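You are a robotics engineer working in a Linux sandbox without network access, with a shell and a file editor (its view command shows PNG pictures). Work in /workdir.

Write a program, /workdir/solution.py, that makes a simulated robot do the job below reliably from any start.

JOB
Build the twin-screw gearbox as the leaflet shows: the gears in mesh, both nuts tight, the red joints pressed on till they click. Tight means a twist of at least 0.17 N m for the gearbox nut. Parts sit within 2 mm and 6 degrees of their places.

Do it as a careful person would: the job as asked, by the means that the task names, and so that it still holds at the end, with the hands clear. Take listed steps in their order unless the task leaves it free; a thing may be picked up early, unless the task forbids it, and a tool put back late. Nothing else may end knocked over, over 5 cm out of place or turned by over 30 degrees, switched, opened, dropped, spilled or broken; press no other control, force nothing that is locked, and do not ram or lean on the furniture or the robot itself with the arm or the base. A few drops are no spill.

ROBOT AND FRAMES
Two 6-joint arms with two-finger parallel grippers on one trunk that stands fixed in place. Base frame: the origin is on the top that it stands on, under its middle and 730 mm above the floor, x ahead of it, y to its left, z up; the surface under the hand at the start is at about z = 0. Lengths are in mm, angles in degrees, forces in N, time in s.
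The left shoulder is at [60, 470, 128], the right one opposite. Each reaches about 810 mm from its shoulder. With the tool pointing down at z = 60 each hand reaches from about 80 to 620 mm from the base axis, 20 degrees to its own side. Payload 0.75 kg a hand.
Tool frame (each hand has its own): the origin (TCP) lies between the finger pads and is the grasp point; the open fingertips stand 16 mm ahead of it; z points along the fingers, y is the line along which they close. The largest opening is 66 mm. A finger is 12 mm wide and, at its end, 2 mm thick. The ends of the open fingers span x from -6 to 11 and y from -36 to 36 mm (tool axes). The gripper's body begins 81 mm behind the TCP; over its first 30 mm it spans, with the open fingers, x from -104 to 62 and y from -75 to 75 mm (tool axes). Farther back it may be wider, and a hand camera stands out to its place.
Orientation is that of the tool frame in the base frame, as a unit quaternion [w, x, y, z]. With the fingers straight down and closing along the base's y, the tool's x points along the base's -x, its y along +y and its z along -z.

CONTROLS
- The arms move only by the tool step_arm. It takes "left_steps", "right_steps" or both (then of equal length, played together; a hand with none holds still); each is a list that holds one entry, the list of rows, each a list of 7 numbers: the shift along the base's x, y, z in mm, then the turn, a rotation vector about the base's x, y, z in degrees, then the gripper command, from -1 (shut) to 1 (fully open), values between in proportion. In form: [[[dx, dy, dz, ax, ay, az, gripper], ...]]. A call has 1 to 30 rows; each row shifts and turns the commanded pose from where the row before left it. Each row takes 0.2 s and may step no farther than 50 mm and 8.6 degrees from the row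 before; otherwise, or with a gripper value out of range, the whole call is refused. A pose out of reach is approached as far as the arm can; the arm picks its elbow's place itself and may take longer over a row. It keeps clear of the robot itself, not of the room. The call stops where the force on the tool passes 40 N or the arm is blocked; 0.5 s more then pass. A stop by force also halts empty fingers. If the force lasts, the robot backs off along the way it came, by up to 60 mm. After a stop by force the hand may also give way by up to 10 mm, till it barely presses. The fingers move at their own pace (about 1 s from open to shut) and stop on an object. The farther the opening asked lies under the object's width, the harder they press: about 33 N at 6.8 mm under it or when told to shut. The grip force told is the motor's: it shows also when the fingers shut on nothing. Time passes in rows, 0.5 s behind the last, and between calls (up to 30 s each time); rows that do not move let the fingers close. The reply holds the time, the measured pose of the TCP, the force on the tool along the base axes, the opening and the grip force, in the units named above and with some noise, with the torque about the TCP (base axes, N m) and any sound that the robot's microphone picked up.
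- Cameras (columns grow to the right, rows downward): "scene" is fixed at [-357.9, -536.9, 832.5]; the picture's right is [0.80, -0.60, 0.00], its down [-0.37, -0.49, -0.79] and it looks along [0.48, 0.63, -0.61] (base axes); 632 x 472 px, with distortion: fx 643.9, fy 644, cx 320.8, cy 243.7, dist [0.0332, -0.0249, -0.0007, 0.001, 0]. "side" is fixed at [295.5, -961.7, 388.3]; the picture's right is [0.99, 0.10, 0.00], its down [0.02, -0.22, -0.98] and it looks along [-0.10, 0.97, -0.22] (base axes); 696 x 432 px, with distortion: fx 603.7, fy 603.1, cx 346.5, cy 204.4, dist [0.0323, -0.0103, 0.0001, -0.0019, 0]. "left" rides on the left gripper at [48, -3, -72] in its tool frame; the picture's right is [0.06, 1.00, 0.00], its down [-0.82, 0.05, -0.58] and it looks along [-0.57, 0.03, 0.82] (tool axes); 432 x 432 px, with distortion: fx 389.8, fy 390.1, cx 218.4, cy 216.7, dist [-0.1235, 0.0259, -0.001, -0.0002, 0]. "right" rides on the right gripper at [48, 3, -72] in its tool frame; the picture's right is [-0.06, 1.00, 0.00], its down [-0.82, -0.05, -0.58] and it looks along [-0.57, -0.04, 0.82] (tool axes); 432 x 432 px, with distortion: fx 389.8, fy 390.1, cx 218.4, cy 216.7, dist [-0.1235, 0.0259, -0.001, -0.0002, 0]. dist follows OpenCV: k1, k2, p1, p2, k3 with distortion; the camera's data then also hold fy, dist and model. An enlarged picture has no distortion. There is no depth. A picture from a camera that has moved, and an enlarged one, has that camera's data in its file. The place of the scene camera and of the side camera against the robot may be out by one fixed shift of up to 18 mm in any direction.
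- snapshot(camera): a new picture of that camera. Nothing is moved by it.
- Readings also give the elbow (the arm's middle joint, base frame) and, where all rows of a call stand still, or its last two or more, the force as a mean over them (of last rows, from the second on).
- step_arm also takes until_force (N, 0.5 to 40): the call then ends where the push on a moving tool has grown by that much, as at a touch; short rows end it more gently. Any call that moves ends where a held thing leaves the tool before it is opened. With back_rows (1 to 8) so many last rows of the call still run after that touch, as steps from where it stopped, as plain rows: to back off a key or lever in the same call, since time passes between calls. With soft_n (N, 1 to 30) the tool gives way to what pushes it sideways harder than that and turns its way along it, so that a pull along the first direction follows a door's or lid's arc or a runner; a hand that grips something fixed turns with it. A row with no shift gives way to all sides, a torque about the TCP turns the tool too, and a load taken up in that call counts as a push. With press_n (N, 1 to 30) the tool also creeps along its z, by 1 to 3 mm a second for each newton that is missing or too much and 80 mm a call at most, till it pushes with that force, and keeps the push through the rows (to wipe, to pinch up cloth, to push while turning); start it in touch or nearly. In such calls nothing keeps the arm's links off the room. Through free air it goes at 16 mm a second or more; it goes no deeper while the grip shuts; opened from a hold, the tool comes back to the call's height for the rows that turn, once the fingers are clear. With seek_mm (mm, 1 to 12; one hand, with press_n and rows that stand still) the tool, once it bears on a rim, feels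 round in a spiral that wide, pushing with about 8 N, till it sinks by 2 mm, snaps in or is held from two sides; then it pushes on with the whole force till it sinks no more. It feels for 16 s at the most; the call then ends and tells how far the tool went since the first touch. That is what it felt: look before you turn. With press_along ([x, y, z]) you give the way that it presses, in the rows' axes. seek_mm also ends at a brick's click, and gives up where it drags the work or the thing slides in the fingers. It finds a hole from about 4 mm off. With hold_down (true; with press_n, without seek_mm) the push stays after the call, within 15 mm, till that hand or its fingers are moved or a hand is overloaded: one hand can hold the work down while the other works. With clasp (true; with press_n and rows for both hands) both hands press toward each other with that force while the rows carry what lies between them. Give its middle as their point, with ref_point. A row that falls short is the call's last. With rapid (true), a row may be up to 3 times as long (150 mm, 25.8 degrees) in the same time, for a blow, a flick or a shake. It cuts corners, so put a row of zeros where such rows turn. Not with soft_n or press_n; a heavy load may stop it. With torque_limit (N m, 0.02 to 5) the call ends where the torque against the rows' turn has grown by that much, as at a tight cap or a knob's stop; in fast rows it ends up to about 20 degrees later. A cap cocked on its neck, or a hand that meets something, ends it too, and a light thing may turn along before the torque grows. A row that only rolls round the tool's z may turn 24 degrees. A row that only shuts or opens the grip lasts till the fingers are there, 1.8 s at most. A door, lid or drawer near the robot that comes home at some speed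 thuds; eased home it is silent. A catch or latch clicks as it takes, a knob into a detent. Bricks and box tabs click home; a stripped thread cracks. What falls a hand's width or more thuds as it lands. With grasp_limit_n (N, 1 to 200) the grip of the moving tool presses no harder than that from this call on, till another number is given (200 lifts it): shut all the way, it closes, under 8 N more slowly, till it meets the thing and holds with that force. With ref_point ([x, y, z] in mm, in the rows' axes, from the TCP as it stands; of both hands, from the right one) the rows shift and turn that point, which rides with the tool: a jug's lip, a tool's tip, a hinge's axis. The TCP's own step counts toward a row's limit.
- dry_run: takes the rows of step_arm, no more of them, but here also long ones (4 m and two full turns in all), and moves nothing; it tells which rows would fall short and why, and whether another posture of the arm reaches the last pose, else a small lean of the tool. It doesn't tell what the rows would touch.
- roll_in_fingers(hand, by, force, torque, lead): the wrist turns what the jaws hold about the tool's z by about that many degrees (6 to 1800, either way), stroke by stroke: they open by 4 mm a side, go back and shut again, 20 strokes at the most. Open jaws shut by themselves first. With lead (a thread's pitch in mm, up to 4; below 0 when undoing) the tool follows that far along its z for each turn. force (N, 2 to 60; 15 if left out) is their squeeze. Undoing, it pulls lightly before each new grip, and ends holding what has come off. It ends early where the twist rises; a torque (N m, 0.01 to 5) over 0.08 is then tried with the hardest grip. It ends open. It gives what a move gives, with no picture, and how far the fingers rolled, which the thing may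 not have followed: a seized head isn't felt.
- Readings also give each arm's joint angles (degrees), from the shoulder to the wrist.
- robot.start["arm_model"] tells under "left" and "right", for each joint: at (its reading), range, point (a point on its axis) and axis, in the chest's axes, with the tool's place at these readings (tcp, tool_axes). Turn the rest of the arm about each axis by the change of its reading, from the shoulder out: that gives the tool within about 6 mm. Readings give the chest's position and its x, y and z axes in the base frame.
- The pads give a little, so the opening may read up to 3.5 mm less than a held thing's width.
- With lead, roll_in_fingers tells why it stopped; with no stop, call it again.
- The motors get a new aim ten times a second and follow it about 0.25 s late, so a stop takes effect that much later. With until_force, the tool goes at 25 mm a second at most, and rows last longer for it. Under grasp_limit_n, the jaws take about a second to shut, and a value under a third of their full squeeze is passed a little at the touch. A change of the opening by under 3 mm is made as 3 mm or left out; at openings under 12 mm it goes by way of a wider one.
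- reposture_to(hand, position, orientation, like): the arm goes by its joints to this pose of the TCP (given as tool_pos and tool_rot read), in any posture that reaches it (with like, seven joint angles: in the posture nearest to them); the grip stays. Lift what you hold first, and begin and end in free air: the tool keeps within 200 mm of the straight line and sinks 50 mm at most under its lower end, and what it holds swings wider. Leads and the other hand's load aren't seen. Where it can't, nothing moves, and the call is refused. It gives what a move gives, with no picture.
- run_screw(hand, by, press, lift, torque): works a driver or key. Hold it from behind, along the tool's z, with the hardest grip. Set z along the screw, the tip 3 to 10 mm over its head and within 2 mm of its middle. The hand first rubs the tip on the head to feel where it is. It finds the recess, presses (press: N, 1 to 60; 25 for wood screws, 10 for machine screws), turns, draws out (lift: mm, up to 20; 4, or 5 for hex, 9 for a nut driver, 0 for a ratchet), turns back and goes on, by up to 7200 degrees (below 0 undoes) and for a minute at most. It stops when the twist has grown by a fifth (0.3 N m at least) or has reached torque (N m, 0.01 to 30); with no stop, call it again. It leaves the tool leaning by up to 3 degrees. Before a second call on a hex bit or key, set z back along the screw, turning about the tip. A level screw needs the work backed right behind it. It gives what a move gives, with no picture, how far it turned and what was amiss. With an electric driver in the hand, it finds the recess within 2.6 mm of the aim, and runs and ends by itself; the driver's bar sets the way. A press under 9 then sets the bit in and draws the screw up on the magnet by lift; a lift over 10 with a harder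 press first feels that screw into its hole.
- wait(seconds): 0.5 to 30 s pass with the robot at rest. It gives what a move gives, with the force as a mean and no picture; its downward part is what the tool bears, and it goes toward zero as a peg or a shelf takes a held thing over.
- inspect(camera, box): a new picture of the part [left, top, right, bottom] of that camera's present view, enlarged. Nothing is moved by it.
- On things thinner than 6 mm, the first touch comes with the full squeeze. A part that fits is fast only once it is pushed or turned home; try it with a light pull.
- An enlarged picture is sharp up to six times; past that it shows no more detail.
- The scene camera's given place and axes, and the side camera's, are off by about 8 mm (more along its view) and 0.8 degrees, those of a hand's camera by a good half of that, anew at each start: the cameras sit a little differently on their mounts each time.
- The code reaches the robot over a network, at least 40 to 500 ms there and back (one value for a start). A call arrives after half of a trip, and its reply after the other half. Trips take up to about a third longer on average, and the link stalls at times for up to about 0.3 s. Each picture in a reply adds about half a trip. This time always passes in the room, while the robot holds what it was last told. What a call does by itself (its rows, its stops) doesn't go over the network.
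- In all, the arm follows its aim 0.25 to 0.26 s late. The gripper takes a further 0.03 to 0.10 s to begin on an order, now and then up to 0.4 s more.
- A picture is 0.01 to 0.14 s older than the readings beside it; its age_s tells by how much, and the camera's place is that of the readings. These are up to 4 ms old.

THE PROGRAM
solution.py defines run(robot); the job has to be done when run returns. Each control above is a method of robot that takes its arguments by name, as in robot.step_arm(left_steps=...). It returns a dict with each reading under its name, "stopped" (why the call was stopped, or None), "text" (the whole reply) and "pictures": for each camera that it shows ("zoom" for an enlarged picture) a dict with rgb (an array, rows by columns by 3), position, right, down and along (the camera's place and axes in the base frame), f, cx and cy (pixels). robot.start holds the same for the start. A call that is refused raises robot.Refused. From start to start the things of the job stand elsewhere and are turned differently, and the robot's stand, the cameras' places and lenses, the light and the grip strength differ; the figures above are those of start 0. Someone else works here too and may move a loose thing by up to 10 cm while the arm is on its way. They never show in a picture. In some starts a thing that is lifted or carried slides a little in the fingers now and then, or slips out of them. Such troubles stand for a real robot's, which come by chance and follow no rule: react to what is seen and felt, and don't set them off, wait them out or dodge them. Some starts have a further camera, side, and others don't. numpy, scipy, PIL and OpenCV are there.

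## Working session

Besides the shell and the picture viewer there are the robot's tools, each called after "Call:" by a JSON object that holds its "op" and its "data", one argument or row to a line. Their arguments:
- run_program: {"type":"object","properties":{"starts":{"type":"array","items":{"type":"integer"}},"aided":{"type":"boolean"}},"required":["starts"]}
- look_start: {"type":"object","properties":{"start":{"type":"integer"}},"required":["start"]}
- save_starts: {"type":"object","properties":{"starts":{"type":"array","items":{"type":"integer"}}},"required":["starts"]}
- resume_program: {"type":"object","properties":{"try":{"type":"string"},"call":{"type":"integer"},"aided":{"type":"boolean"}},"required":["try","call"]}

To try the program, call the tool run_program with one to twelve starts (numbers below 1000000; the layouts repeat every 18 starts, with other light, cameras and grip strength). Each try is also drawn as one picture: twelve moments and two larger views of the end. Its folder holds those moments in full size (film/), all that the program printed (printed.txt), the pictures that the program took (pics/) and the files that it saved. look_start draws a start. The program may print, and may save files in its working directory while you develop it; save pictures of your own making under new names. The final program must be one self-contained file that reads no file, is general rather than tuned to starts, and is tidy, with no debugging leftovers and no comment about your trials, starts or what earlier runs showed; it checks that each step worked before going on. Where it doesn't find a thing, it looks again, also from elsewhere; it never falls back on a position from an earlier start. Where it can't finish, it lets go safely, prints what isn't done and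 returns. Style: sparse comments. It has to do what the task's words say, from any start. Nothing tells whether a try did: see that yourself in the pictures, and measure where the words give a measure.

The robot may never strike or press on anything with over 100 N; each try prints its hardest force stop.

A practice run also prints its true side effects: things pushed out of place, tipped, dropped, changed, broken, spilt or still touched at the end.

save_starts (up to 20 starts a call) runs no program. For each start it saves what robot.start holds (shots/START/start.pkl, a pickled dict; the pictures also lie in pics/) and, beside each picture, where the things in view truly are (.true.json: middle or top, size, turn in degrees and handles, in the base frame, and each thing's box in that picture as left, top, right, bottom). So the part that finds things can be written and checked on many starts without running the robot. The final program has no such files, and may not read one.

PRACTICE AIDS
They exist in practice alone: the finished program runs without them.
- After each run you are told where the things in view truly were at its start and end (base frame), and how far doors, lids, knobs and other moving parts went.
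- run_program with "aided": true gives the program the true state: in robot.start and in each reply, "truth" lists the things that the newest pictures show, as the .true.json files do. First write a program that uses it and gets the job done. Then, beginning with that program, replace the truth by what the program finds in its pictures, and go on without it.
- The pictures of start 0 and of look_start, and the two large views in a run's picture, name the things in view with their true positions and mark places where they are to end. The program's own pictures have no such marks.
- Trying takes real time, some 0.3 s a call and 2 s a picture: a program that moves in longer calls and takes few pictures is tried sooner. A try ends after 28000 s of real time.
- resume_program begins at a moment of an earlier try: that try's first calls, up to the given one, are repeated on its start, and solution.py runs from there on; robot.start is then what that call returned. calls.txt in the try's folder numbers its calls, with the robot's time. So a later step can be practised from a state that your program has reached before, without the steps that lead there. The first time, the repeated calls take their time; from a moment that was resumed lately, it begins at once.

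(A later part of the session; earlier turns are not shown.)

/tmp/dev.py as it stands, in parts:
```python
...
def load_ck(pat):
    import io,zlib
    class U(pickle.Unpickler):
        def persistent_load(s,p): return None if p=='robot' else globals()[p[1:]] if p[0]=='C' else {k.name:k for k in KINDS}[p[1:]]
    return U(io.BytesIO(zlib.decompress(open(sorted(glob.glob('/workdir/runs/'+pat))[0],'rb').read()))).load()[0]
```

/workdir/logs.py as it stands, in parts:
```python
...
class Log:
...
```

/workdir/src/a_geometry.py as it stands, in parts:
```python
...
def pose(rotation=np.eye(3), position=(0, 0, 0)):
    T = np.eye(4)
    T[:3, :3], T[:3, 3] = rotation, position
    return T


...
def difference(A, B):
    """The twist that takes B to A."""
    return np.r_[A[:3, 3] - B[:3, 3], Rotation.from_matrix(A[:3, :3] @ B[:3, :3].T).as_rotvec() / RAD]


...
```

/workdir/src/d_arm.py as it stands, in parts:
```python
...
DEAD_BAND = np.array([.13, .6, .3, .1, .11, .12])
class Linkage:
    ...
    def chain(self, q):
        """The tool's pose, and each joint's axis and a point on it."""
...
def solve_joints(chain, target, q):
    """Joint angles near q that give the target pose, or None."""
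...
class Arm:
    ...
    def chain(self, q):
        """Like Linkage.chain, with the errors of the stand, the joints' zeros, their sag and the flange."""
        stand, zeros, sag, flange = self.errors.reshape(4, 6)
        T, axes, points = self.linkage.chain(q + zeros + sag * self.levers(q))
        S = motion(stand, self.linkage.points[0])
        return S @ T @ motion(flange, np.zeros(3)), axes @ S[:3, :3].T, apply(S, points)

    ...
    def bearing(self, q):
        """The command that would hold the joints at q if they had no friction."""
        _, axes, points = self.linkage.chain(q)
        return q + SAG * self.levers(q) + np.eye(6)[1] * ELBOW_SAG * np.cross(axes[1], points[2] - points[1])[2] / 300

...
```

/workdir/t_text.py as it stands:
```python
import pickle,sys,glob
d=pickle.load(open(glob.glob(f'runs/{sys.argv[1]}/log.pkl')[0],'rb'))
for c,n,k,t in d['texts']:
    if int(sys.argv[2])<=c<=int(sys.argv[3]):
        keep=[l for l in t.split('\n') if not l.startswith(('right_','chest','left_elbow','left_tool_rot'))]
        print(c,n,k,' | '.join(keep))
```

```bash
cd /workdir && cut -c1-170 runs/024_start2/say.txt | grep -v 'rolled\| base \| hold \|measured' | head -190
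```

```text
[348]  draw [ 35.36 -35.36   0.  ] 12.0 2.5 1.0
[351]   drawn [0.18 0.49 2.57 0.12 0.24 0.39] [-3.1  5.6 11.5]
[352]   drawn [ 4.67 -4.16  2.38  0.59  0.57  0.28] [-5.3  8.4 14. ]
[353]   drawn [ 11.21 -12.43   2.75   0.57   0.59   0.24] [-6.7  8.7 12.9]
[354]   drawn [ 17.95 -20.     2.51   0.49   0.44   0.08] [-6.3  8.9 14.6]
[355]   drawn [ 24.89 -27.26   2.78   0.49   0.72   0.05] [-6.7  8.7 13.4]
[356]   drawn [ 31.5  -34.23   2.42   0.55   0.5   -0.12] [-7.6  9.1 12.2]
[362] bar [355.66  52.01   0.  ] [-0.01 -0.    1.  ] left direct 1.0 0.0 lean 0.0 [ 55.97  37.67  70.47  -1.92  73.27 -23.74]
[364]  pick 0.92 [-0.4   0.95  0.85 -0.07 -0.53  0.07]
[366]  at [-0.59 -0.48 -0.32 -0.01 -0.14  0.07]
[369]  insert 1.05 [ 63.81  10.92  89.16  -1.69  81.54 -20.92]
[375]   line [ 0.27  0.48  1.79  0.02 -0.34  0.17]
[376]   gate 20.3 5 [-1.05 -0.15 13.21  0.24  0.07 -0.12] [-1.8  5.1 -1.8]
[377]   seat [ 0.1  -0.68 -0.69  0.16  0.13 -0.06] [ 1.9 -1.6  3.5] 25.2
[378]   seen [-0.56  0.05 -0.38 -0.02  0.08 -0.08]
[385] nut [127.8  -58.46   0.  ] [-0. -0.  1.] left direct 0.41 0.0 lean 0.0 [83.73 41.48 63.03 -1.94 77.08 12.72]
[387]  pick 0.69 [ 0.13 -0.02  0.29  0.13  0.01  0.01]
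[389]  at [-0.47 -0.1  -0.43 -0.14 -0.01  0.06]
[392]  insert 0.47 [ 68.4   25.65  68.35  -2.24  87.25 109.7 ]
[398]   line [ 0.25  0.57  3.65  0.07 -0.15  0.37]
[399]   gate 12.2 5 [ 1.09 -0.27  8.76 -0.08 -0.1  -0.22] [0.1 1.1 1.7]
[400]   seat [-0.06  0.62  5.42  0.39 -0.05 -0.21] [-0.9  1.7  6.4] 23.5
[401]   seen [ 0.82  0.17  5.34 -0.24  0.57  0.26]
[413]   grip [ 1.    1.85 -1.13  0.29  0.27  0.02] 23.5 25.0
[422]   grip [ 0.84  0.27 -1.08  0.29 -0.2   0.17] 23.1 24.9
[431]   grip [ 0.72 -0.69 -0.37 -0.11 -0.11  0.06] 23.1 25.1
[441]   grip [ 0.89  1.68 -0.25  0.13 -0.04  0.07] 23.1 25.1
[450]   grip [ 1.01  0.63 -1.38  0.04 -0.12  0.22] 23.5 24.5
[460]   grip [ 0.54 -0.57  1.2  -0.05 -0.2   0.05] 23.5 25.1
[469]   grip [ 0.77 -0.57 -0.28  0.29 -0.36 -0.11] 23.5 25.1
[481]   grip [ 0.61 -1.58  1.46 -0.28 -0.11 -0.11] 23.1 25.0
[490]   grip [ 0.93  0.39 -0.43 -0.03  0.11 -0.39] 23.1 24.8
[491]   cinch 0.27 False 43.35 0.24 [4.66 3.03 0.35] [ 3.5 -5.9 -2.5] 23.1
[498]   grip [ 0.71 -0.63 -0.42 -0.1   0.06  0.03] 23.1 25.1
[499]   cinch 0.27 False 42.59 0.16 [ 2.45  1.34 -0.3 ] [-0.1  3.8  0.1] 23.1
[505]   grip [ 0.81  0.15  0.49 -0.19 -0.03  0.05] 23.1 24.7
[506]   cinch 0.21 True 3.09 -0.2 [0.98 0.61 0.65] [-1.2  3.8 -1.1] 23.1
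[512]   grip [ 0.75 -0.15 -0.53 -0.18 -0.34 -0.02] 23.1 25.3
[513]   cinch 0.2 True 1.03 -0.17 [ 0.69  0.23 -0.57] [-1.8  4.7 -2.8] 23.1
[536] nut [264.94  29.98   0.  ] [-0.99  0.11 -0.  ] left MOVE 36.64 15.74 lean -135.0 [ 53.45  55.87  45.06  30.93 111.46  54.88]
[538] FAILED the left arm was stopped: it meets something
[543] nut [340.45 -51.8    0.  ] [-0. -0.  1.] right MOVE 9.22 0.0 lean 0.0 [ 56.95  33.21  77.04   0.5   69.48 -50.22]
[546]  pick 0.7 [-0.15  0.53  0.84 -0.14 -0.12 -0.07]
[550]  at [ 0.39 -0.45 -0.02 -0.01 -0.34  0.41]
[553]  put down at [350.  30.   0.] [0. 0. 1.] 2.78
[557]  down [ 1.09  1.52  1.    0.55 -0.51 -0.14] [ 4.1  6.3 12.2]
[564] nut [350.73  30.07   0.  ] [ 0. -0.  1.] left direct 0.01 0.0 lean 0.0 [ 57.67  40.05  65.19  -1.98  76.13 -69.54]
[566]  pick 0.8 [-0.18  0.29 -0.07  0.11 -0.13 -0.  ]
[568]  at [-1.2  -0.38 -0.93  0.17  0.33  0.22]
[571]  insert 0.18 [ 56.7   -2.44 108.02  -0.96  76.25 -22.31]
[579]   line [-0.87  0.34  2.03  0.06  0.23 -0.43]
[580]   gate 12.2 5 [-0.44 -0.25  6.02  0.16  0.16  0.01] [-1.3 -0.2  3.5]
[581]   seen [0.03 0.08 5.92 0.04 0.12 0.05]
[593]   grip [-0.05 -0.59 -0.24 -0.19 -0.04 -0.06] 23.1 25.6
[603]   grip [ 0.36  0.59 -0.8  -0.18 -0.03  0.04] 23.5 25.1
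[612]   grip [ 0.36 -0.21  0.77 -0.19 -0.05 -0.52] 23.5 25.4
[622]   grip [ 0.42 -0.09 -2.02  0.3  -0.    0.3 ] 23.5 25.1
[631]   grip [ 0.56  0.2  -0.83 -0.02 -0.04 -0.33] 23.1 24.8
[640]   grip [ 0.53 -0.36 -0.12 -0.45  0.17  0.14] 23.1 24.6
[649]   grip [ 0.43  0.44  0.45  0.03 -0.65  0.05] 23.1 25.2
[660]   grip [ 0.45  0.09 -0.06 -0.   -0.36  0.13] 23.5 24.6
[667]   grip [ 0.43 -0.71  0.3  -0.02 -0.03 -0.01] 23.1 25.2
[668]   cinch 0.27 True 27.34 -0.19 [0.26 0.42 0.61] [ 0.6 -0.9  0.9] 23.5
[674]   grip [ 0.27 -0.07 -1.23  0.19  0.42 -0.11] 23.5 25.5
[675]   cinch 0.27 False 42.48 0.14 [ 1.46  1.7  -1.04] [ 1.6  1.5 -0.6] 23.5
[681]   grip [ 0.48 -0.06 -1.15  0.21  0.07 -0.27] 23.5 25.1
[682]   cinch 0.21 True 8.86 -0.14 [ 0.42  0.06 -1.06] [ 1.1 -0.7  0.8] 23.1
[689] bush [ 73.03 255.91   0.  ] [ 0. -0.  1.] left direct 0.5 0.0 lean 0.0 [ 87.42 -13.91 143.23  -2.02  52.33  17.3 ]
[691]  pick 0.75 [ 0.74 -0.7  -0.09  0.07  0.07  0.  ]
[694]  at [-0.18  1.    0.02  0.19 -0.29  0.09]
[697]  insert 0.52 [ 65.98  17.28  78.41  -1.8   85.71 101.49]
[705]   line [-0.58 -0.6   2.05 -0.12  0.05 -0.48]
[706]   gate 29 5 [-0.77  0.27 22.94 -0.12  0.06  0.03] [ 2.1 -4.6  2.1]
[707]   gate 7 5 [ 0.64  0.23  4.01 -0.15 -0.21  0.27] [ 1.2 -0.1  3.4]
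[708]   gate 7 8 [ 0.85  0.49  1.51 -0.15 -0.21  0.28] [ 0.4 -2.   2.8]
[709]   seat [ 0.21 -0.02  0.31 -0.15 -0.21  0.28] [ 0.  -0.8  3.5] 15.6
[710]   seen [-0.1  -0.21  0.37 -0.11 -0.52  0.29]
[717] bush [253.94 -26.35   0.  ] [ 0. -0.  1.] left direct 10.16 5.32 lean 10.0 [ 71.84  48.41  50.03  -7.58  91.26 151.83]
[719]  pick 0.73 [ 0.44 -0.41  0.07  0.03  0.05  0.  ]
[722]  at [ 0.69 -0.65  0.99 -0.23 -0.06 -0.02]
[725]  insert 1.66 [ 57.98  -2.23 104.48   3.78  70.9  -28.2 ]
[732]   line [ 0.35  0.29  1.93 -0.14 -0.14 -0.06]
[733]   gate 29 5 [-0.13 -0.15 23.51  0.17  0.04  0.04] [ 0.7 -0.1  2.2]
[734]   gate 7 5 [-0.19 -0.47  1.6   0.19 -0.02 -0.1 ] [-0.2  0.   3.1]
[735]   seat [ 0.04 -0.14  0.5   0.12 -0.1  -0.08] [-0.4  3.2 14.1] 16.0
[736]   seen [-0.12  0.18  0.18 -0.    0.15 -0.1 ]
[745] joint [178.88 -65.91   0.  ] [0.93 0.36 0.04] right direct 15.7 6.91 lean 45.0 [54.47 36.54 85.2  42.03 88.41  7.32]
[748]  pick 0.75 [ 1.14  0.41 -1.1  -0.83  2.25 -1.58]
[750]  at [-0.18  0.46  0.96  0.01 -0.06 -0.2 ]
[753]  insert 8.93 [ 64.4   14.01  92.23  33.01  35.15 -47.16]
[761]   line [ 0.6  -0.55  1.83 -0.14  0.12  0.19]
[762]   gate 12 5 [ 0.93 -0.13  9.64  0.48 -0.38  0.01] [1.5 1.  4.6]
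[763]   gate 12 8 [-0.03  0.33  8.92  0.69  0.05 -0.15] [1.6 1.4 6.7]
[764]   seat [ 0.47 -0.17  8.58  0.58  0.   -0.26] [-2.7 -5.5  2.3] 11.2
[765]   seat [ 0.77  0.55  8.48  0.88 -0.4   0.1 ] [ 0.5 -1.   4.6] 11.2
[766]   seen [ 0.09  0.24  8.5  -0.25 -0.63  0.04]
[770] FAILED the joint does not show at its place
[792] joint [318.14 291.67   0.  ] [ 0.08 -1.    0.05] left direct 17.8 9.98 lean -45.0 [ 47.74  29.27  95.33 -18.73  97.53 145.14]
[794]  pick 0.76 [ 0.59 -0.61 -1.41  3.03  0.27  1.71]
[797]  at [-0.49  0.48 -0.64  0.3  -0.08 -0.2 ]
[800]  insert 7.8 [ 49.25   0.33 111.42  46.74  52.55 104.49]
[808]   line [-0.51  0.25  1.14  0.04  0.01 -0.14]
[809]   gate 12 5 [ 0.56 -0.69 10.26 -0.27 -0.09  0.03] [-0.5  0.5  4. ]
[810]   gate 12 8 [ 0.72 -1.13  8.72 -0.56  0.09  0.44] [0.1 1.8 7. ]
[811]   seat [-0.06 -0.38  6.23 -0.28  0.07  0.26] [-2.7  5.6  6.5] 13.6
[812]   seat [-0.   -0.73  6.25 -0.38  0.04  0.37] [-0.1  2.8  7.5] 13.6
[813]   seen [0.77 0.05 6.12 2.48 0.21 0.44]
[825]    ! step_arm None {'heard': 'snap'}
[825]   press 10 [ 0.57  1.07 -0.14  0.12 -0.02  0.52] [ 0.9  1.  11.8]
[842] joint [335.49  69.66   0.  ] [ 0.14 -0.99 -0.01] right direct 12.68 3.77 lean -45.0 [ 52.96  34.51  86.8   55.8   36.05 -85.29]
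[845]  pick 0.72 [-0.61  0.65  0.9  -0.12 -0.02  0.27]
[848]  at [-0.59  0.74 -1.01 -0.09  0.13 -0.13]
[851]  insert 8.9 [ 62.43  43.44  44.52  40.42  67.85 113.3 ]
[861]   line [-0.56  0.52  4.3   0.3  -0.37  0.27]
[862]   gate 12 5 [-0.75  1.43 12.76  0.38 -0.07  0.04] [1.9 3.6 7. ]
[863]   seek [-0.3   1.22  6.88  0.69  0.3  -0.36] [ 0.  -2.5  0.1]
[864]   seat [ 0.79  0.65 14.04  0.95 -0.15 -0.21] [ -5.3 -11.9  -3.1] 13.6
[865]   seat [ 0.87  2.53 13.75  1.63 -0.28 -0.06] [ 7.  11.7  6.3] 13.6
[866]   seen [ 0.76  3.17 13.45  0.69 -0.85  0.05]
[873]   line [ 0.17  0.65  2.93  0.25  0.02 -0.17]
[874]   gate 12 5 [-0.59  0.82 10.41  0.53  0.11  0.05] [-2.4 -6.5  1.5]
[875]   gate 12 8 [-0.49  0.94 10.31  0.61  0.07  0.23] [ 0.4 -2.2  4.5]
[876]   seek [-0.37 -0.84  0.65  1.69  0.17  1.03] [0.4 0.7 1.1]
[877]   seen [ 0.46 -0.84  1.39  0.19 -1.63  1.05]
```

```bash
cd /workdir && python3 t_text.py 024_start2 862 865 | cut -c1-900; grep -n '^\[86[2-6]\]' runs/024_start2/say.txt | cut -c1-260; python3 logs.py 024_start2 748 770 4 0.8
```

```text
862 step_arm {} clock: 2183.2 | left_tool_pos: [297.5, 406.8, 318.5] | left_contact_force: [1.3, -0.8, 0.4] | left_mean force: [1.07, -0.45, 0.25] | left_ft_torque: [0.0, -0.03, -0.02] | left_gripper_width: 29.9 | left_finger_force: 0.0 | left_joint angles: [16.2, -18.4, 0.0, 91.7, -1.7, 107.7, 5.5] | right joints allow a turn about the tool's z of: [60.0, -280.0] | stops so far: 1, the hardest at 41 N
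863 step_arm {'press_n': 6, 'seek_mm': 3, 'press_along': [0, 0, -1]} clock: 2186.7 | left_tool_pos: [297.4, 406.9, 318.5] | left_contact_force: [1.7, -0.9, 2.0] | left_mean force: [1.0, -0.16, 0.05] | left_ft_torque: [0.1, 0.13, -0.01] | left_gripper_width: 29.9 | left_finger_force: 0.0 | left_joint angles: [16.2, -18.4, 0.0, 91.7, -1.7, 107.7, 5.5] | right joints allow a turn about the tool's z of: [60.0, -280.0] | the right tool went since the first touch: [0.7, -0.6, -6.2] | stops so far: 1, the hardest at 41 N | stopped in row 2 (right hand): it sank and bears again, or is held from two sides; the commanded pose is now the measured one
864 step_arm {} clock: 2188.5 | left_tool_pos: [297.4, 406.9, 318.4] | left_contact_force: [0.6, -0.5, 1.4] | left_mean force: [0.95, -0.25, 1.69] | left_ft_torque: [0.08, 0.12, -0.04] | left_gripper_width: 29.9 | left_finger_force: 0.1 | left_joint angles: [16.2, -18.5, 0.0, 91.7, -1.7, 107.7, 5.5] | right joints allow a turn about the tool's z of: [60.0, -280.0] | stops so far: 1, the hardest at 41 N
865 step_arm {} clock: 2190.8 | left_tool_pos: [297.4, 406.9, 318.4] | left_contact_force: [1.7, -0.7, 1.6] | left_mean force: [0.87, -0.44, 1.52] | left_ft_torque: [0.03, 0.12, 0.0] | left_gripper_width: 29.9 | left_finger_force: 0.2 | left_joint angles: [16.2, -18.5, 0.0, 91.7, -1.7, 107.7, 5.5] | right joints allow a turn about the tool's z of: [60.0, -280.0] | stops so far: 1, the hardest at 41 N
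232:[862]   gate 12 5 [-0.75  1.43 12.76  0.38 -0.07  0.04] [1.9 3.6 7. ]
233:[863]    ! step_arm stopped in row 2 (right hand): it sank and bears again, or is held from two sides; the commanded pose is now the measured one {}
234:[863]   seek [-0.3   1.22  6.88  0.69  0.3  -0.36] [ 0.  -2.5  0.1]
235:[864]   seat [ 0.79  0.65 14.04  0.95 -0.15 -0.21] [ -5.3 -11.9  -3.1] 13.6
236:[865]   seat [ 0.87  2.53 13.75  1.63 -0.28 -0.06] [ 7.  11.7  6.3] 13.6
237:[866]   hold [-0.37 -0.01 -0.39  0.02 -1.23  0.02]
238:[866]   base 0.62 258 [ 0.2  -1.07  0.34 -0.01  0.04 -0.07]
239:[866]   seen [ 0.76  3.17 13.45  0.69 -0.85  0.05]
```

View /tmp/m.png

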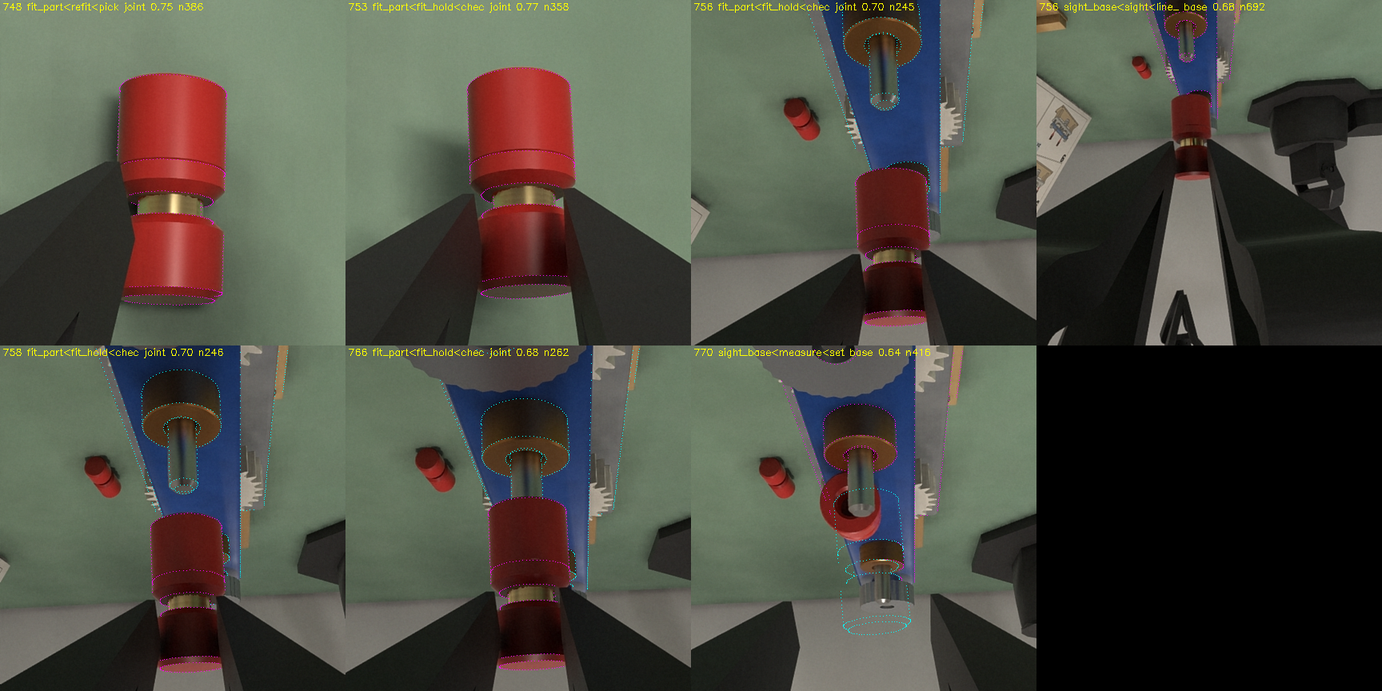

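```bash
cd /workdir && cat > t_bias.py <<'EOF'
from logs import *
for run in sys.argv[1:]:
    L=Log(run);B=load_ck(run+'/ck_*')
    ev=[(m['call'],1,m) for m in L.moves]+[(c,0,(o,t)) for c,n,o,t in L.d['texts'] if 'press_n' in o or 'until_force' in o]
    ev.sort(key=lambda e:e[:2])
    for arm in B.arms:
        C=None;state='start';out={'start':[],'known':[]};reset=False
        for c,k,m in ev:
            if k==0:
                o,t=m
                if arm.name+' tool went' in t or '('+arm.name+' hand)' in t or 'press_n' in o:
                    if 'now the measured one' in t:
                        if '('+arm.name+' hand)' in t: reset=True;state='known'
                    else: state='unknown'
                continue
            if m['arm']!=arm.name: continue
            ch=lambda q:arm.linkage.chain(q)[0]
            if C is None: C=ch(m['c0'])
            if reset: C=ch(m['q0']);reset=False
            if m['stopped']=='out of reach': state='unknown';continue
            if m['stopped']: C=ch(m['q']);state='known';continue
            A,Bb=ch(m['c0']),ch(m['commands'][-1])
            C=pose(Bb[:3,:3]@A[:3,:3].T@C[:3,:3],C[:3,3]+Bb[:3,3]-A[:3,3])
            if m['who'].startswith('follow') and state!='unknown':
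                qc=solve_joints(arm.linkage.chain,C,m['q'])
                if qc is not None: out[state].append(np.r_[qc-m['bearing'],m['bearing']-m['q'],np.sign(m['q']-m['q0'])*(abs(m['q']-m['q0'])>.05)])
        for s,v in out.items():
            if len(v)>5:
                v=np.array(v);fitp=np.array([np.linalg.lstsq(np.c_[np.ones(len(v)),v[:,12+j]],v[:,j],rcond=None)[0] for j in range(6)])
                res=v[:,:6]-fitp[:,0]-fitp[:,1]*v[:,12:]
                print(run,arm.name[0],s,len(v),'bias',fitp[:,0],'band',fitp[:,1],'sd',res.std(0))
EOF
python3 t_bias.py 022_start0 022_start1 023_start3 023_start4 023_start5 023_start7 023_start8 023_start11 023_start12 023_start13 024_start2
```

```text
022_start0 l start 68 bias [ 0.08  0.09  0.01  0.01 -0.03  0.13] band [0.1  0.47 0.29 0.02 0.12 0.08] sd [0.2  0.31 0.34 0.16 0.27 0.26]
022_start0 l known 198 bias [-0.01  0.26  1.47 -0.03 -1.42 -0.16] band [ 0.13  0.51  0.27 -0.03  0.34  0.06] sd [0.34 0.91 1.23 0.59 1.49 0.63]
022_start0 r start 14 bias [-0.09  0.03 -0.04  0.03  0.03 -0.01] band [0.05 0.79 0.54 0.2  0.21 0.1 ] sd [0.14 0.4  0.67 0.13 0.42 0.24]
022_start1 l start 23 bias [-0.01 -0.13  0.06 -0.09  0.14  0.03] band [0.12 0.43 0.24 0.14 0.07 0.29] sd [0.2  0.58 0.42 0.27 0.31 0.27]
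022_start1 r start 12 bias [-0.06  0.36 -1.03  0.17  0.72 -0.36] band [0.08 0.48 0.94 0.2  0.41 0.47] sd [0.16 0.89 1.15 0.36 0.68 0.4 ]
023_start3 l start 25 bias [-0.04 -0.07 -0.25  0.02  0.2  -0.03] band [0.11 0.68 0.45 0.06 0.06 0.17] sd [0.15 0.27 0.29 0.16 0.23 0.22]
023_start3 l known 177 bias [-0.05  0.19  1.43  0.01 -1.31 -0.39] band [0.14 0.49 0.3  0.05 0.23 0.18] sd [0.46 0.81 1.09 0.85 1.34 1.04]
023_start3 r start 13 bias [-0.1   0.03 -0.47  0.16  0.45 -0.12] band [0.22 0.63 0.17 0.06 0.26 0.29] sd [0.19 0.36 0.69 0.19 0.4  0.29]
023_start4 l start 35 bias [-0.08  0.1  -0.16  0.08  0.13 -0.04] band [0.06 0.53 0.43 0.06 0.09 0.15] sd [0.12 0.47 0.43 0.22 0.27 0.21]
023_start4 l known 122 bias [-0.04 -0.24  2.28  0.08 -1.83 -0.37] band [0.06 0.75 0.36 0.1  0.13 0.  ] sd [0.35 1.13 1.82 0.75 1.73 0.69]
023_start4 r start 11 bias [-0.16  0.15 -0.66  0.29  0.56 -0.18] band [0.11 0.59 0.3  0.12 0.1  0.3 ] sd [0.22 0.37 0.79 0.28 0.41 0.34]
023_start4 r known 60 bias [-0.08  0.05  2.36  0.15 -1.77  0.4 ] band [0.06 0.6  0.3  0.19 0.25 0.01] sd [0.42 1.19 1.95 1.05 1.79 0.93]
023_start5 l start 21 bias [ 0.01  0.02 -0.09  0.05  0.11 -0.16] band [0.18 0.46 0.31 0.08 0.01 0.2 ] sd [0.16 0.38 0.33 0.17 0.24 0.29]
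023_start5 l known 175 bias [-0.08  0.3   1.64 -0.   -1.6  -0.29] band [ 0.03  0.54  0.36 -0.03  0.19  0.03] sd [0.39 1.01 1.3  0.56 1.48 0.6 ]
023_start5 r start 72 bias [-0.11  0.35 -0.45 -0.07  0.31 -0.22] band [0.1  0.32 0.2  0.06 0.01 0.13] sd [0.14 0.71 0.51 0.23 0.36 0.26]
023_start5 r known 64 bias [ 0.    0.49  1.55 -0.13 -1.57  1.04] band [0.15 0.65 0.35 0.05 0.15 0.26] sd [0.26 0.96 1.27 0.66 1.48 0.52]
023_start7 l start 22 bias [-0.01 -0.1  -0.11  0.04  0.12 -0.14] band [0.04 0.74 0.43 0.08 0.09 0.21] sd [0.14 0.33 0.42 0.16 0.31 0.24]
023_start7 l known 130 bias [ 0.09 -0.04  1.87 -0.23 -1.72 -0.2 ] band [ 0.16  0.61  0.35  0.12  0.43 -0.01] sd [0.36 0.92 1.17 0.78 1.31 0.85]
023_start7 r start 12 bias [-0.12 -0.12  0.31  0.03 -0.11 -0.19] band [0.09 0.59 0.22 0.14 0.   0.08] sd [0.17 0.34 0.55 0.14 0.28 0.23]
023_start7 r known 59 bias [ 0.63  0.35  1.88  0.08 -1.04  0.43] band [ 0.3   0.46  0.18  0.2   0.34 -0.19] sd [1.38 1.39 2.04 0.84 2.01 1.2 ]
023_start8 l start 32 bias [-0.1  -0.06  0.02  0.1  -0.   -0.21] band [0.11 0.49 0.44 0.06 0.17 0.15] sd [0.19 0.23 0.2  0.25 0.21 0.29]
023_start8 l known 268 bias [-0.08  0.11  1.25  0.13 -1.12 -0.43] band [0.09 0.57 0.23 0.11 0.1  0.05] sd [0.35 0.71 0.93 0.62 1.17 0.81]
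023_start8 r start 25 bias [-0.01 -0.13  0.09 -0.02  0.05 -0.08] band [0.07 0.71 0.24 0.02 0.13 0.08] sd [0.17 0.41 0.39 0.17 0.25 0.23]
023_start11 l start 47 bias [-0.08 -0.06 -0.01  0.07  0.08 -0.05] band [0.08 0.55 0.26 0.09 0.07 0.12] sd [0.12 0.59 0.64 0.15 0.39 0.19]
023_start11 l known 181 bias [-0.01  0.    2.03 -0.06 -1.85 -0.16] band [ 0.06  0.53  0.22  0.09  0.05 -0.02] sd [0.45 1.04 1.53 0.85 1.55 0.92]
023_start11 r start 56 bias [-0.07  0.37 -0.53  0.03  0.32 -0.05] band [0.01 0.47 0.25 0.08 0.17 0.12] sd [0.15 0.62 0.67 0.18 0.49 0.23]
023_start11 r known 35 bias [-0.07  0.8   1.12  0.1  -0.84  0.83] band [0.19 0.7  0.34 0.01 0.19 0.12] sd [0.33 0.75 0.92 0.57 1.32 0.35]
023_start12 l start 60 bias [-0.03 -0.   -0.09  0.13  0.09 -0.1 ] band [0.13 0.56 0.37 0.04 0.03 0.17] sd [0.17 0.45 0.42 0.25 0.36 0.28]
023_start12 l known 112 bias [-0.02  0.16  1.54 -0.03 -1.31 -0.25] band [ 0.1   0.58  0.15  0.07  0.16 -0.1 ] sd [0.3  0.87 1.2  0.65 1.46 0.6 ]
023_start12 r start 40 bias [-0.   -0.38  0.27  0.24  0.13  0.  ] band [0.16 0.49 0.1  0.08 0.21 0.13] sd [0.23 0.54 0.87 0.27 0.66 0.24]
023_start12 r known 79 bias [ 0.33 -0.21  2.68 -0.68 -2.22  0.95] band [0.19 0.64 0.36 0.08 0.08 0.09] sd [0.42 1.3  2.04 0.83 1.94 0.5 ]
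023_start13 l start 39 bias [ 0.05  0.07 -0.08 -0.02  0.11  0.08] band [0.13 0.5  0.29 0.11 0.1  0.11] sd [0.14 0.38 0.3  0.17 0.22 0.22]
023_start13 l known 143 bias [-0.04  0.43  1.3   0.09 -1.   -0.52] band [ 0.09  0.42  0.27  0.14 -0.    0.14] sd [0.31 1.05 1.25 0.72 1.28 0.68]
023_start13 r start 10 bias [-0.07 -0.04  0.16  0.05  0.01 -0.02] band [0.13 0.52 0.1  0.13 0.25 0.18] sd [0.07 0.29 0.48 0.16 0.24 0.19]
024_start2 l start 58 bias [ 0.27 -0.72  3.07  0.   -2.36  0.03] band [ 0.12  0.79 -0.26  0.06 -0.31  0.06] sd [0.23 1.   1.65 0.5  1.71 0.6 ]
024_start2 l known 134 bias [ 0.02  0.1   1.4  -0.1  -1.1  -1.11] band [ 0.05  0.56  0.14 -0.02  0.15  0.03] sd [0.41 0.92 1.34 0.7  1.27 0.66]
024_start2 r start 33 bias [-0.16 -0.25  0.28  0.19 -0.04 -0.22] band [0.12 0.59 0.3  0.02 0.08 0.1 ] sd [0.18 0.49 0.34 0.33 0.32 0.4 ]
024_start2 r known 8 bias [ 0.16  0.37  1.55 -0.34 -1.01  0.16] band [ 0.18  0.3   1.41  0.08 -0.09  0.24] sd [0.22 1.3  1.13 0.3  1.66 0.51]
```

```bash
cd /workdir && cat > t_bias.py <<'EOF'
from logs import *
rows=[]
for run in sys.argv[1:]:
    L=Log(run);B=load_ck(run+'/ck_*')
    ev=[(m['call'],1,m) for m in L.moves]+[(c,0,(o,t)) for c,n,o,t in L.d['texts'] if 'press_n' in o or 'until_force' in o]
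    ev.sort(key=lambda e:e[:2])
    for arm in B.arms:
        C=None;cur=None;reset=None
        ch=lambda q:arm.linkage.chain(q)[0]
        def start(kind,q,c):
            global cur,C
            C=ch(q);cur=dict(run=run,arm=arm.name[0],call=c,kind=kind,sag=difference(ch(arm.bearing(q)),ch(q)),off=[]);rows.append(cur)
        for c,k,m in ev:
            if k==0:
                o,t=m
                if 'now the measured one' in t:
                    if '('+arm.name+' hand)' in t: reset='touch' if 'until_force' in o else 'seek'
                else: cur=None
                continue
            if m['arm']!=arm.name: continue
            if reset: start(reset,m['q0'],c);reset=None
            if m['stopped']=='out of reach': cur=None;continue
            if m['stopped']: start(m['stopped'].split(':')[1][:22],m['q'],c);continue
            if cur is None: continue
            A,Bb=ch(m['c0']),ch(m['commands'][-1])
            C=pose(Bb[:3,:3]@A[:3,:3].T@C[:3,:3],C[:3,3]+Bb[:3,3]-A[:3,3])
            if m['who'].startswith('follow') and len(cur['off'])<12:
                cur['off'].append(difference(ch(m['bearing']+np.sign(m['q']-m['q0'])*(abs(m['q']-m['q0'])>.05)*DEAD_BAND),C))
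for r in sorted(rows,key=lambda r:r['kind']):
    if len(r['off'])>4: print(r['kind'],r['run'],r['arm'],r['call'],'sag',r['sag'].round(1),'off',np.median(r['off'],0).round(1))
EOF
python3 t_bias.py 022_start0 023_start3 023_start4 023_start5 023_start7 023_start8 023_start11 023_start12 023_start13 024_start2
```

```text
 the force on the tool 023_start7 r 379 sag [ 1.2  1.7 14.4  1.4 -1.   0. ] off [ 2.2  1.3 12.4  0.8  0.5 -0.1]
 the force on the tool 023_start7 r 400 sag [ 0.9  1.4 13.7  1.5 -0.9 -0. ] off [25.6 -9.1 11.5  2.8 -2.1 -3.1]
 the held thing left t 022_start0 l 269 sag [ 3.2 -2.2 10.7 -0.9 -1.3 -0. ] off [ 2.3 -2.2  9.1 -0.5 -0.6 -0.1]
 the held thing left t 023_start8 l 262 sag [ 1.4 -1.4  7.1 -0.8 -0.9  0. ] off [ 1.5 -0.7  5.5 -0.8 -0.7 -0.1]
 the torque grew by th 022_start0 l 412 sag [ 0.9 -1.6 12.5 -1.4 -0.8 -0. ] off [ 1.2 -1.8  9.1 -1.  -0.8  0.2]
 the torque grew by th 022_start0 l 558 sag [ 1.6 -1.8  6.7 -0.9 -0.8 -0. ] off [ 1.7 -1.   6.4 -0.4 -0.5  1.1]
 the torque grew by th 023_start3 l 416 sag [ 0.6 -1.7 13.6 -1.6 -0.6  0. ] off [ 0.5 -1.7 12.8 -1.3 -0.7  0.6]
 the torque grew by th 023_start3 l 428 sag [ 0.6 -1.6 13.7 -1.6 -0.6  0. ] off [ 0.5 -1.1 11.1 -1.4 -1.   1.2]
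 the torque grew by th 023_start3 l 439 sag [ 0.6 -1.6 13.7 -1.6 -0.6  0. ] off [ 0.9 -1.3 10.3 -1.  -1.   0.8]
 the torque grew by th 023_start3 l 461 sag [ 0.6 -1.6 13.7 -1.6 -0.6  0. ] off [-0.1 -1.5 10.7  0.6  1.1  1.2]
 the torque grew by th 023_start3 l 589 sag [ 1.3 -2.2  7.1 -1.1 -0.6 -0. ] off [ 0.4 -2.3  4.4 -0.8 -0.7  1.1]
 the torque grew by th 023_start3 l 599 sag [ 1.2 -2.2  7.1 -1.1 -0.6 -0. ] off [ 1.1 -2.7  8.1 -0.7 -0.9  1.1]
 the torque grew by th 023_start4 l 540 sag [ 1.6 -1.9  9.4 -1.1 -0.9 -0. ] off [ 1.  -1.8 11.7 -1.2 -1.2  0.9]
 the torque grew by th 023_start4 l 558 sag [ 1.6 -1.9  9.4 -1.1 -0.9 -0. ] off [ 1.7 -2.2  9.  -0.9 -1.   0.6]
 the torque grew by th 023_start4 l 576 sag [ 1.6 -1.9  9.4 -1.1 -0.9 -0. ] off [ 1.7 -1.2  7.6  0.6  0.5  0.9]
 the torque grew by th 023_start4 r 378 sag [ 0.9  1.3 13.7  1.5 -0.9 -0. ] off [ 0.1  1.1 10.5  1.4 -0.4  1.1]
 the torque grew by th 023_start4 r 389 sag [ 0.9  1.3 13.6  1.5 -0.9 -0. ] off [ 1.1  1.2 16.8  1.8 -0.9  0.7]
 the torque grew by th 023_start4 r 408 sag [ 0.9  1.3 13.6  1.5 -0.9 -0. ] off [ 0.9  1.  11.8  1.5 -0.5  0.9]
 the torque grew by th 023_start4 r 425 sag [ 0.9  1.3 13.6  1.5 -0.9 -0. ] off [ 1.   0.2 12.9 -1.  -0.9  0.2]
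 the torque grew by th 023_start5 l 624 sag [ 1.5 -1.8  9.1 -1.  -0.9  0. ] off [ 1.1 -1.9  7.8 -0.8 -0.8  1. ]
 the torque grew by th 023_start5 l 650 sag [ 1.5 -1.8  9.1 -1.  -0.9  0. ] off [ 1.8 -2.4  8.8  0.2  0.4  0.6]
 the torque grew by th 023_start5 r 440 sag [ 0.9  1.5 13.8  1.5 -0.9 -0. ] off [ 0.2  1.6 14.2  1.7 -0.6  0.4]
 the torque grew by th 023_start5 r 471 sag [ 0.9  1.5 13.8  1.5 -0.9 -0. ] off [ 0.5  1.4 13.5 -0.8  0.5  1.3]
 the torque grew by th 023_start7 l 586 sag [ 1.6 -1.8  9.4 -1.1 -0.9 -0. ] off [ 1.5 -2.2  9.3 -0.8 -1.4  1. ]
 the torque grew by th 023_start7 l 614 sag [ 1.6 -1.8  9.2 -1.1 -0.9 -0. ] off [ 1.5 -2.3  7.9 -0.7 -1.2  1.1]
 the torque grew by th 023_start7 l 633 sag [ 1.6 -1.8  9.3 -1.1 -0.9 -0. ] off [ 1.3 -1.4  8.3 -0.7  0.3  0.7]
 the torque grew by th 023_start7 r 423 sag [ 1.   1.5 13.8  1.5 -0.9 -0. ] off [ 0.6  1.2 13.8  1.7 -0.9  0.6]
 the torque grew by th 023_start7 r 434 sag [ 0.9  1.5 13.7  1.5 -0.9  0. ] off [ 0.9  0.9 15.   1.5 -1.   1.5]
 the torque grew by th 023_start7 r 446 sag [ 0.9  1.4 13.7  1.5 -0.9  0. ] off [ 0.9  2.  12.1  1.6 -0.8  1.4]
 the torque grew by th 023_start7 r 458 sag [ 0.9  1.4 13.7  1.5 -0.9  0. ] off [ 1.6  1.6 13.3  1.7 -0.2  0.9]
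 the torque grew by th 023_start7 r 478 sag [ 0.9  1.5 13.7  1.5 -0.9  0. ] off [ 2.8  1.6 12.3 -0.9 -0.2  0.6]
 the torque grew by th 023_start8 l 421 sag [ 0.8 -2.1 11.4 -1.4 -0.6  0. ] off [ 0.9 -2.7  9.6 -0.8 -1.2  0.5]
 the torque grew by th 023_start8 l 549 sag [ 1.5 -2.3  5.8 -0.9 -0.6  0. ] off [ 1.6 -2.2  3.9 -0.3 -0.6  0.7]
 the torque grew by th 023_start8 l 559 sag [ 1.5 -2.3  5.7 -0.9 -0.6  0. ] off [ 1.2 -2.3  5.  -0.8 -0.6  0.7]
 the torque grew by th 023_start8 l 599 sag [ 1.5 -2.3  5.8 -0.9 -0.6  0. ] off [ 1.7 -1.6  5.3 -0.5 -0.9  0.7]
 the torque grew by th 023_start8 l 610 sag [ 1.5 -2.3  5.7 -0.9 -0.6  0. ] off [ 1.6 -2.1  5.  -0.5 -0.7  0.7]
 the torque grew by th 023_start8 l 649 sag [ 1.5 -2.3  5.8 -0.9 -0.6  0. ] off [ 1.1 -1.6  4.1 -0.5 -0.3  0.9]
 the torque grew by th 023_start8 l 659 sag [ 1.5 -2.3  5.7 -0.9 -0.6  0. ] off [ 1.9 -2.8  4.9 -0.4 -0.8  0.9]
 the torque grew by th 023_start8 l 691 sag [ 1.5 -2.3  5.7 -0.9 -0.6  0. ] off [ 0.9 -2.1  5.4 -0.4  0.7  0.6]
 the torque grew by th 023_start11 l 600 sag [ 1.6 -1.9  9.4 -1.1 -0.9 -0. ] off [ 1.2 -1.9  8.4 -0.7 -1.1  0.9]
 the torque grew by th 023_start11 l 633 sag [ 1.6 -1.9  9.3 -1.1 -0.9 -0. ] off [ 0.9 -1.5  8.8 -0.7  0.4  0.5]
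 the torque grew by th 023_start11 r 439 sag [ 1.   1.5 14.1  1.5 -0.9  0. ] off [ 1.   1.5 14.   1.4 -0.6  0.5]
 the torque grew by th 023_start11 r 459 sag [ 1.   1.6 13.9  1.5 -0.9  0. ] off [ 1.4  1.6 13.7  1.6 -0.6  1. ]
 the torque grew by th 023_start11 r 488 sag [ 1.   1.6 14.   1.5 -0.9  0. ] off [ 0.2  1.3 13.3 -1.  -0.   1.2]
 the torque grew by th 023_start12 l 610 sag [ 1.6 -1.8  9.1 -1.  -0.9  0. ] off [ 2.  -1.9  9.4 -0.8 -1.1  0.8]
 the torque grew by th 023_start12 l 626 sag [ 1.5 -1.8  9.2 -1.  -0.9  0. ] off [ 1.8 -1.3  6.9 -0.6  0.4  0.4]
 the torque grew by th 023_start12 r 415 sag [ 0.9  1.5 13.8  1.5 -0.9  0. ] off [ 1.3  1.5 14.6  1.9 -0.1  1.5]
 the torque grew by th 023_start12 r 427 sag [ 1.   1.5 13.7  1.5 -0.9  0. ] off [ 1.2  0.8 10.4  1.3 -0.7  0.8]
 the torque grew by th 023_start12 r 466 sag [ 0.9  1.5 13.7  1.5 -0.9  0. ] off [ 1.   1.6 10.2 -0.4 -1.   0.9]
 the torque grew by th 023_start13 l 389 sag [ 0.9 -1.4 13.7 -1.5 -0.9  0. ] off [ 1.4 -1.7 12.5 -0.7 -1.4  0.4]
 the torque grew by th 023_start13 l 399 sag [ 1.  -1.5 13.5 -1.4 -0.9  0. ] off [ 1.9 -0.2 13.1 -1.2 -1.5  0.7]
 the torque grew by th 023_start13 l 409 sag [ 1.  -1.5 13.4 -1.4 -0.9  0. ] off [ 1.2 -1.3 12.  -0.9 -1.2  0.9]
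 the torque grew by th 023_start13 l 419 sag [ 1.  -1.4 13.5 -1.4 -0.9  0. ] off [ 1.  -1.4 12.6 -1.1 -1.1  0.6]
 the torque grew by th 023_start13 l 437 sag [ 1.  -1.4 13.5 -1.4 -0.9  0. ] off [ 0.9 -1.7 12.  -0.2  1.   1. ]
 the torque grew by th 023_start13 l 581 sag [ 1.8 -1.7  7.8 -0.9 -0.9 -0. ] off [ 2.  -1.2  6.  -0.  -0.9  0.7]
 the torque grew by th 023_start13 l 600 sag [ 1.8 -1.7  7.8 -0.9 -0.9 -0. ] off [ 2.  -2.   5.1  0.8 -0.5  0.8]
 the torque grew by th 024_start2 l 482 sag [ 0.8 -1.9 11.5 -1.5 -0.6 -0. ] off [ 1.3 -2.1  9.9 -0.1 -1.2  0.6]
 the torque grew by th 024_start2 l 513 sag [ 0.8 -2.  11.4 -1.5 -0.6 -0. ] off [ 0.7 -2.   9.4  0.2  0.7  1.2]
 the torque grew by th 024_start2 l 668 sag [ 1.5 -2.2  5.7 -0.9 -0.6 -0. ] off [ 1.8 -1.8  4.9 -0.3 -0.9  1.4]
 the torque grew by th 024_start2 l 682 sag [ 1.5 -2.2  5.7 -0.9 -0.6 -0. ] off [ 0.7 -1.6  3.7 -0.3  0.6  0.9]
seek 022_start0 l 175 sag [ 1.6 -2.4  9.5 -1.2 -0.8 -0. ] off [ 0.9 -1.7  7.8  0.6  0.4 -0. ]
seek 022_start0 l 626 sag [ 1.2 -1.9 10.7 -1.3 -0.8 -0. ] off [ 0.9 -1.3  9.3  0.7  0.5  0.1]
seek 022_start0 l 744 sag [ 0.7 -1.1 10.8 -1.3 -0.8 -0. ] off [-0.2 -0.5  7.8 -1.1 -0.7 -0. ]
seek 023_start3 l 73 sag [ 1.2 -2.8 11.8 -1.5 -0.6 -0. ] off [ 0.9 -2.6  9.8  0.1  1.2 -0.1]
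seek 023_start3 l 98 sag [ 1.4 -2.9  8.6 -1.2 -0.6 -0. ] off [ 0.9 -2.3  5.8 -0.9 -0.3  0.1]
seek 023_start3 l 174 sag [ 1.2 -2.7 10.4 -1.4 -0.6 -0. ] off [ 1.4 -2.2  7.9  1.1  0.5  0.1]
seek 023_start3 l 510 sag [ 1.2 -2.1  7.2 -1.1 -0.6 -0. ] off [ 0.8 -2.9  6.5  0.8  0.5 -0.1]
seek 023_start3 l 701 sag [ 1.1 -2.2  8.7 -1.2 -0.6 -0. ] off [-0.  -2.3  7.8 -1.  -0.  -0.1]
seek 023_start4 l 193 sag [ 1.8 -2.7 11.9 -1.3 -0.9  0. ] off [ 1.8 -2.2 10.7  1.  -0.2  0.1]
seek 023_start4 r 604 sag [ 1.   1.7 15.3  1.6 -0.9 -0. ] off [ 2.5  1.7 13.8  1.1  0.7 -0. ]
seek 023_start5 l 69 sag [ 1.5 -2.3 13.9 -1.5 -0.9  0. ] off [ 0.5 -2.   9.8 -0.7 -0.6  0.1]
seek 023_start5 l 120 sag [ 0.9 -1.5 13.8 -1.5 -1.  -0. ] off [ 0.3 -1.4 10.8 -0.1  1.2  0.3]
seek 023_start5 l 182 sag [ 1.6 -2.4 12.2 -1.3 -0.9  0. ] off [ 1.1 -2.4 11.3  0.   0.2 -0. ]
seek 023_start5 l 768 sag [ 1.4 -1.7 12.4 -1.2 -1.   0.1] off [ 1.1 -0.6  9.4 -1.  -0.2 -0.6]
seek 023_start7 l 72 sag [ 1.6 -2.5 14.  -1.5 -0.9 -0. ] off [ 1.4 -2.1 10.8 -0.4  1.   0.1]
seek 023_start7 l 99 sag [ 1.9 -2.5 10.9 -1.2 -0.9 -0. ] off [ 1.9 -2.6  7.  -1.   0.1  0.2]
seek 023_start7 l 273 sag [ 1.5 -2.2 12.2 -1.3 -0.9  0. ] off [ 1.6 -2.2  9.6  0.9 -0.3 -0.2]
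seek 023_start7 l 505 sag [ 1.5 -1.7  9.4 -1.1 -0.9 -0. ] off [ 1.4 -1.5  7.1  0.7  0.6  0.2]
seek 023_start8 l 102 sag [ 1.6 -2.9  7.  -1.1 -0.6  0. ] off [ 1.1 -1.9  5.4  0.6 -0.5 -0.1]
seek 023_start8 l 476 sag [ 1.4 -2.2  5.8 -0.9 -0.6  0. ] off [ 0.6 -1.8  3.1  1.   0.4 -0.3]
seek 023_start8 l 788 sag [ 1.5 -2.   8.6 -1.  -0.7  0.1] off [ 1.4 -1.4  6.7 -0.5  0.3 -0.1]
seek 023_start11 l 122 sag [ 1.9 -2.5 11.  -1.2 -0.9 -0. ] off [ 1.7 -1.4  8.1  1.2  0.  -0.1]
seek 023_start11 l 207 sag [ 1.6 -2.3 12.8 -1.4 -0.9 -0. ] off [ 2.  -2.1  9.8 -0.8  1.  -0. ]
seek 023_start11 l 663 sag [ 1.  -1.6 14.1 -1.5 -0.9 -0. ] off [ 1.6 -1.8 10.2 -0.8  1.3  0. ]
seek 023_start11 l 828 sag [ 0.6 -0.3 11.7 -1.4 -0.8  0. ] off [ 0.5  0.   9.  -0.7 -0.7  0.9]
seek 023_start12 l 168 sag [ 1.4 -1.8 10.8 -1.2 -0.9  0. ] off [ 1.7 -1.   7.2 -0.2 -0.9  0.1]
seek 023_start12 l 193 sag [ 1.6 -2.3 12.4 -1.3 -0.9  0. ] off [ 2.1 -1.9 10.1 -0.9 -0.6  0. ]
seek 023_start12 l 217 sag [ 1.6 -2.3 11.9 -1.3 -0.9  0. ] off [ 1.6 -1.5 10.1  0.5 -1.   0.1]
seek 023_start12 l 511 sag [ 1.5 -1.7  9.3 -1.1 -0.9  0. ] off [ 1.7 -1.4  8.3  0.4  0.8  0.1]
seek 023_start12 r 325 sag [ 0.8  1.4 13.8  1.5 -0.9  0. ] off [ 0.4  1.5 11.6  0.4  1.5  0.2]
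seek 023_start13 l 186 sag [ 2.  -2.4 10.  -1.1 -0.9  0. ] off [ 1.8 -1.4  8.4 -1.3 -0.2  0. ]
seek 023_start13 l 202 sag [ 2.1 -2.4  9.8 -1.1 -1.   0. ] off [ 1.8 -1.9  6.7  0.2 -0.7 -0.4]
seek 023_start13 l 633 sag [ 1.2 -1.7 11.9 -1.3 -0.9 -0. ] off [ 1.2 -1.2 10.2 -1.2 -0.   0.1]
seek 024_start2 r 864 sag [ 0.   0.9 19.2  1.9 -0.7 -0. ] off [-0.3  1.4 19.9  1.8 -0.8  0. ]
```

```bash
cd /workdir && python3 logs.py 024_start2 523 543 4 0.8; grep -n '^\[53[0-9]\]' runs/024_start2/say.txt | cut -c1-200
```

```text
76:[536] nut [264.94  29.98   0.  ] [-0.99  0.11 -0.  ] left MOVE 36.64 15.74 lean -135.0 [ 53.45  55.87  45.06  30.93 111.46  54.88]
77:[538] FAILED the left arm was stopped: it meets something
```

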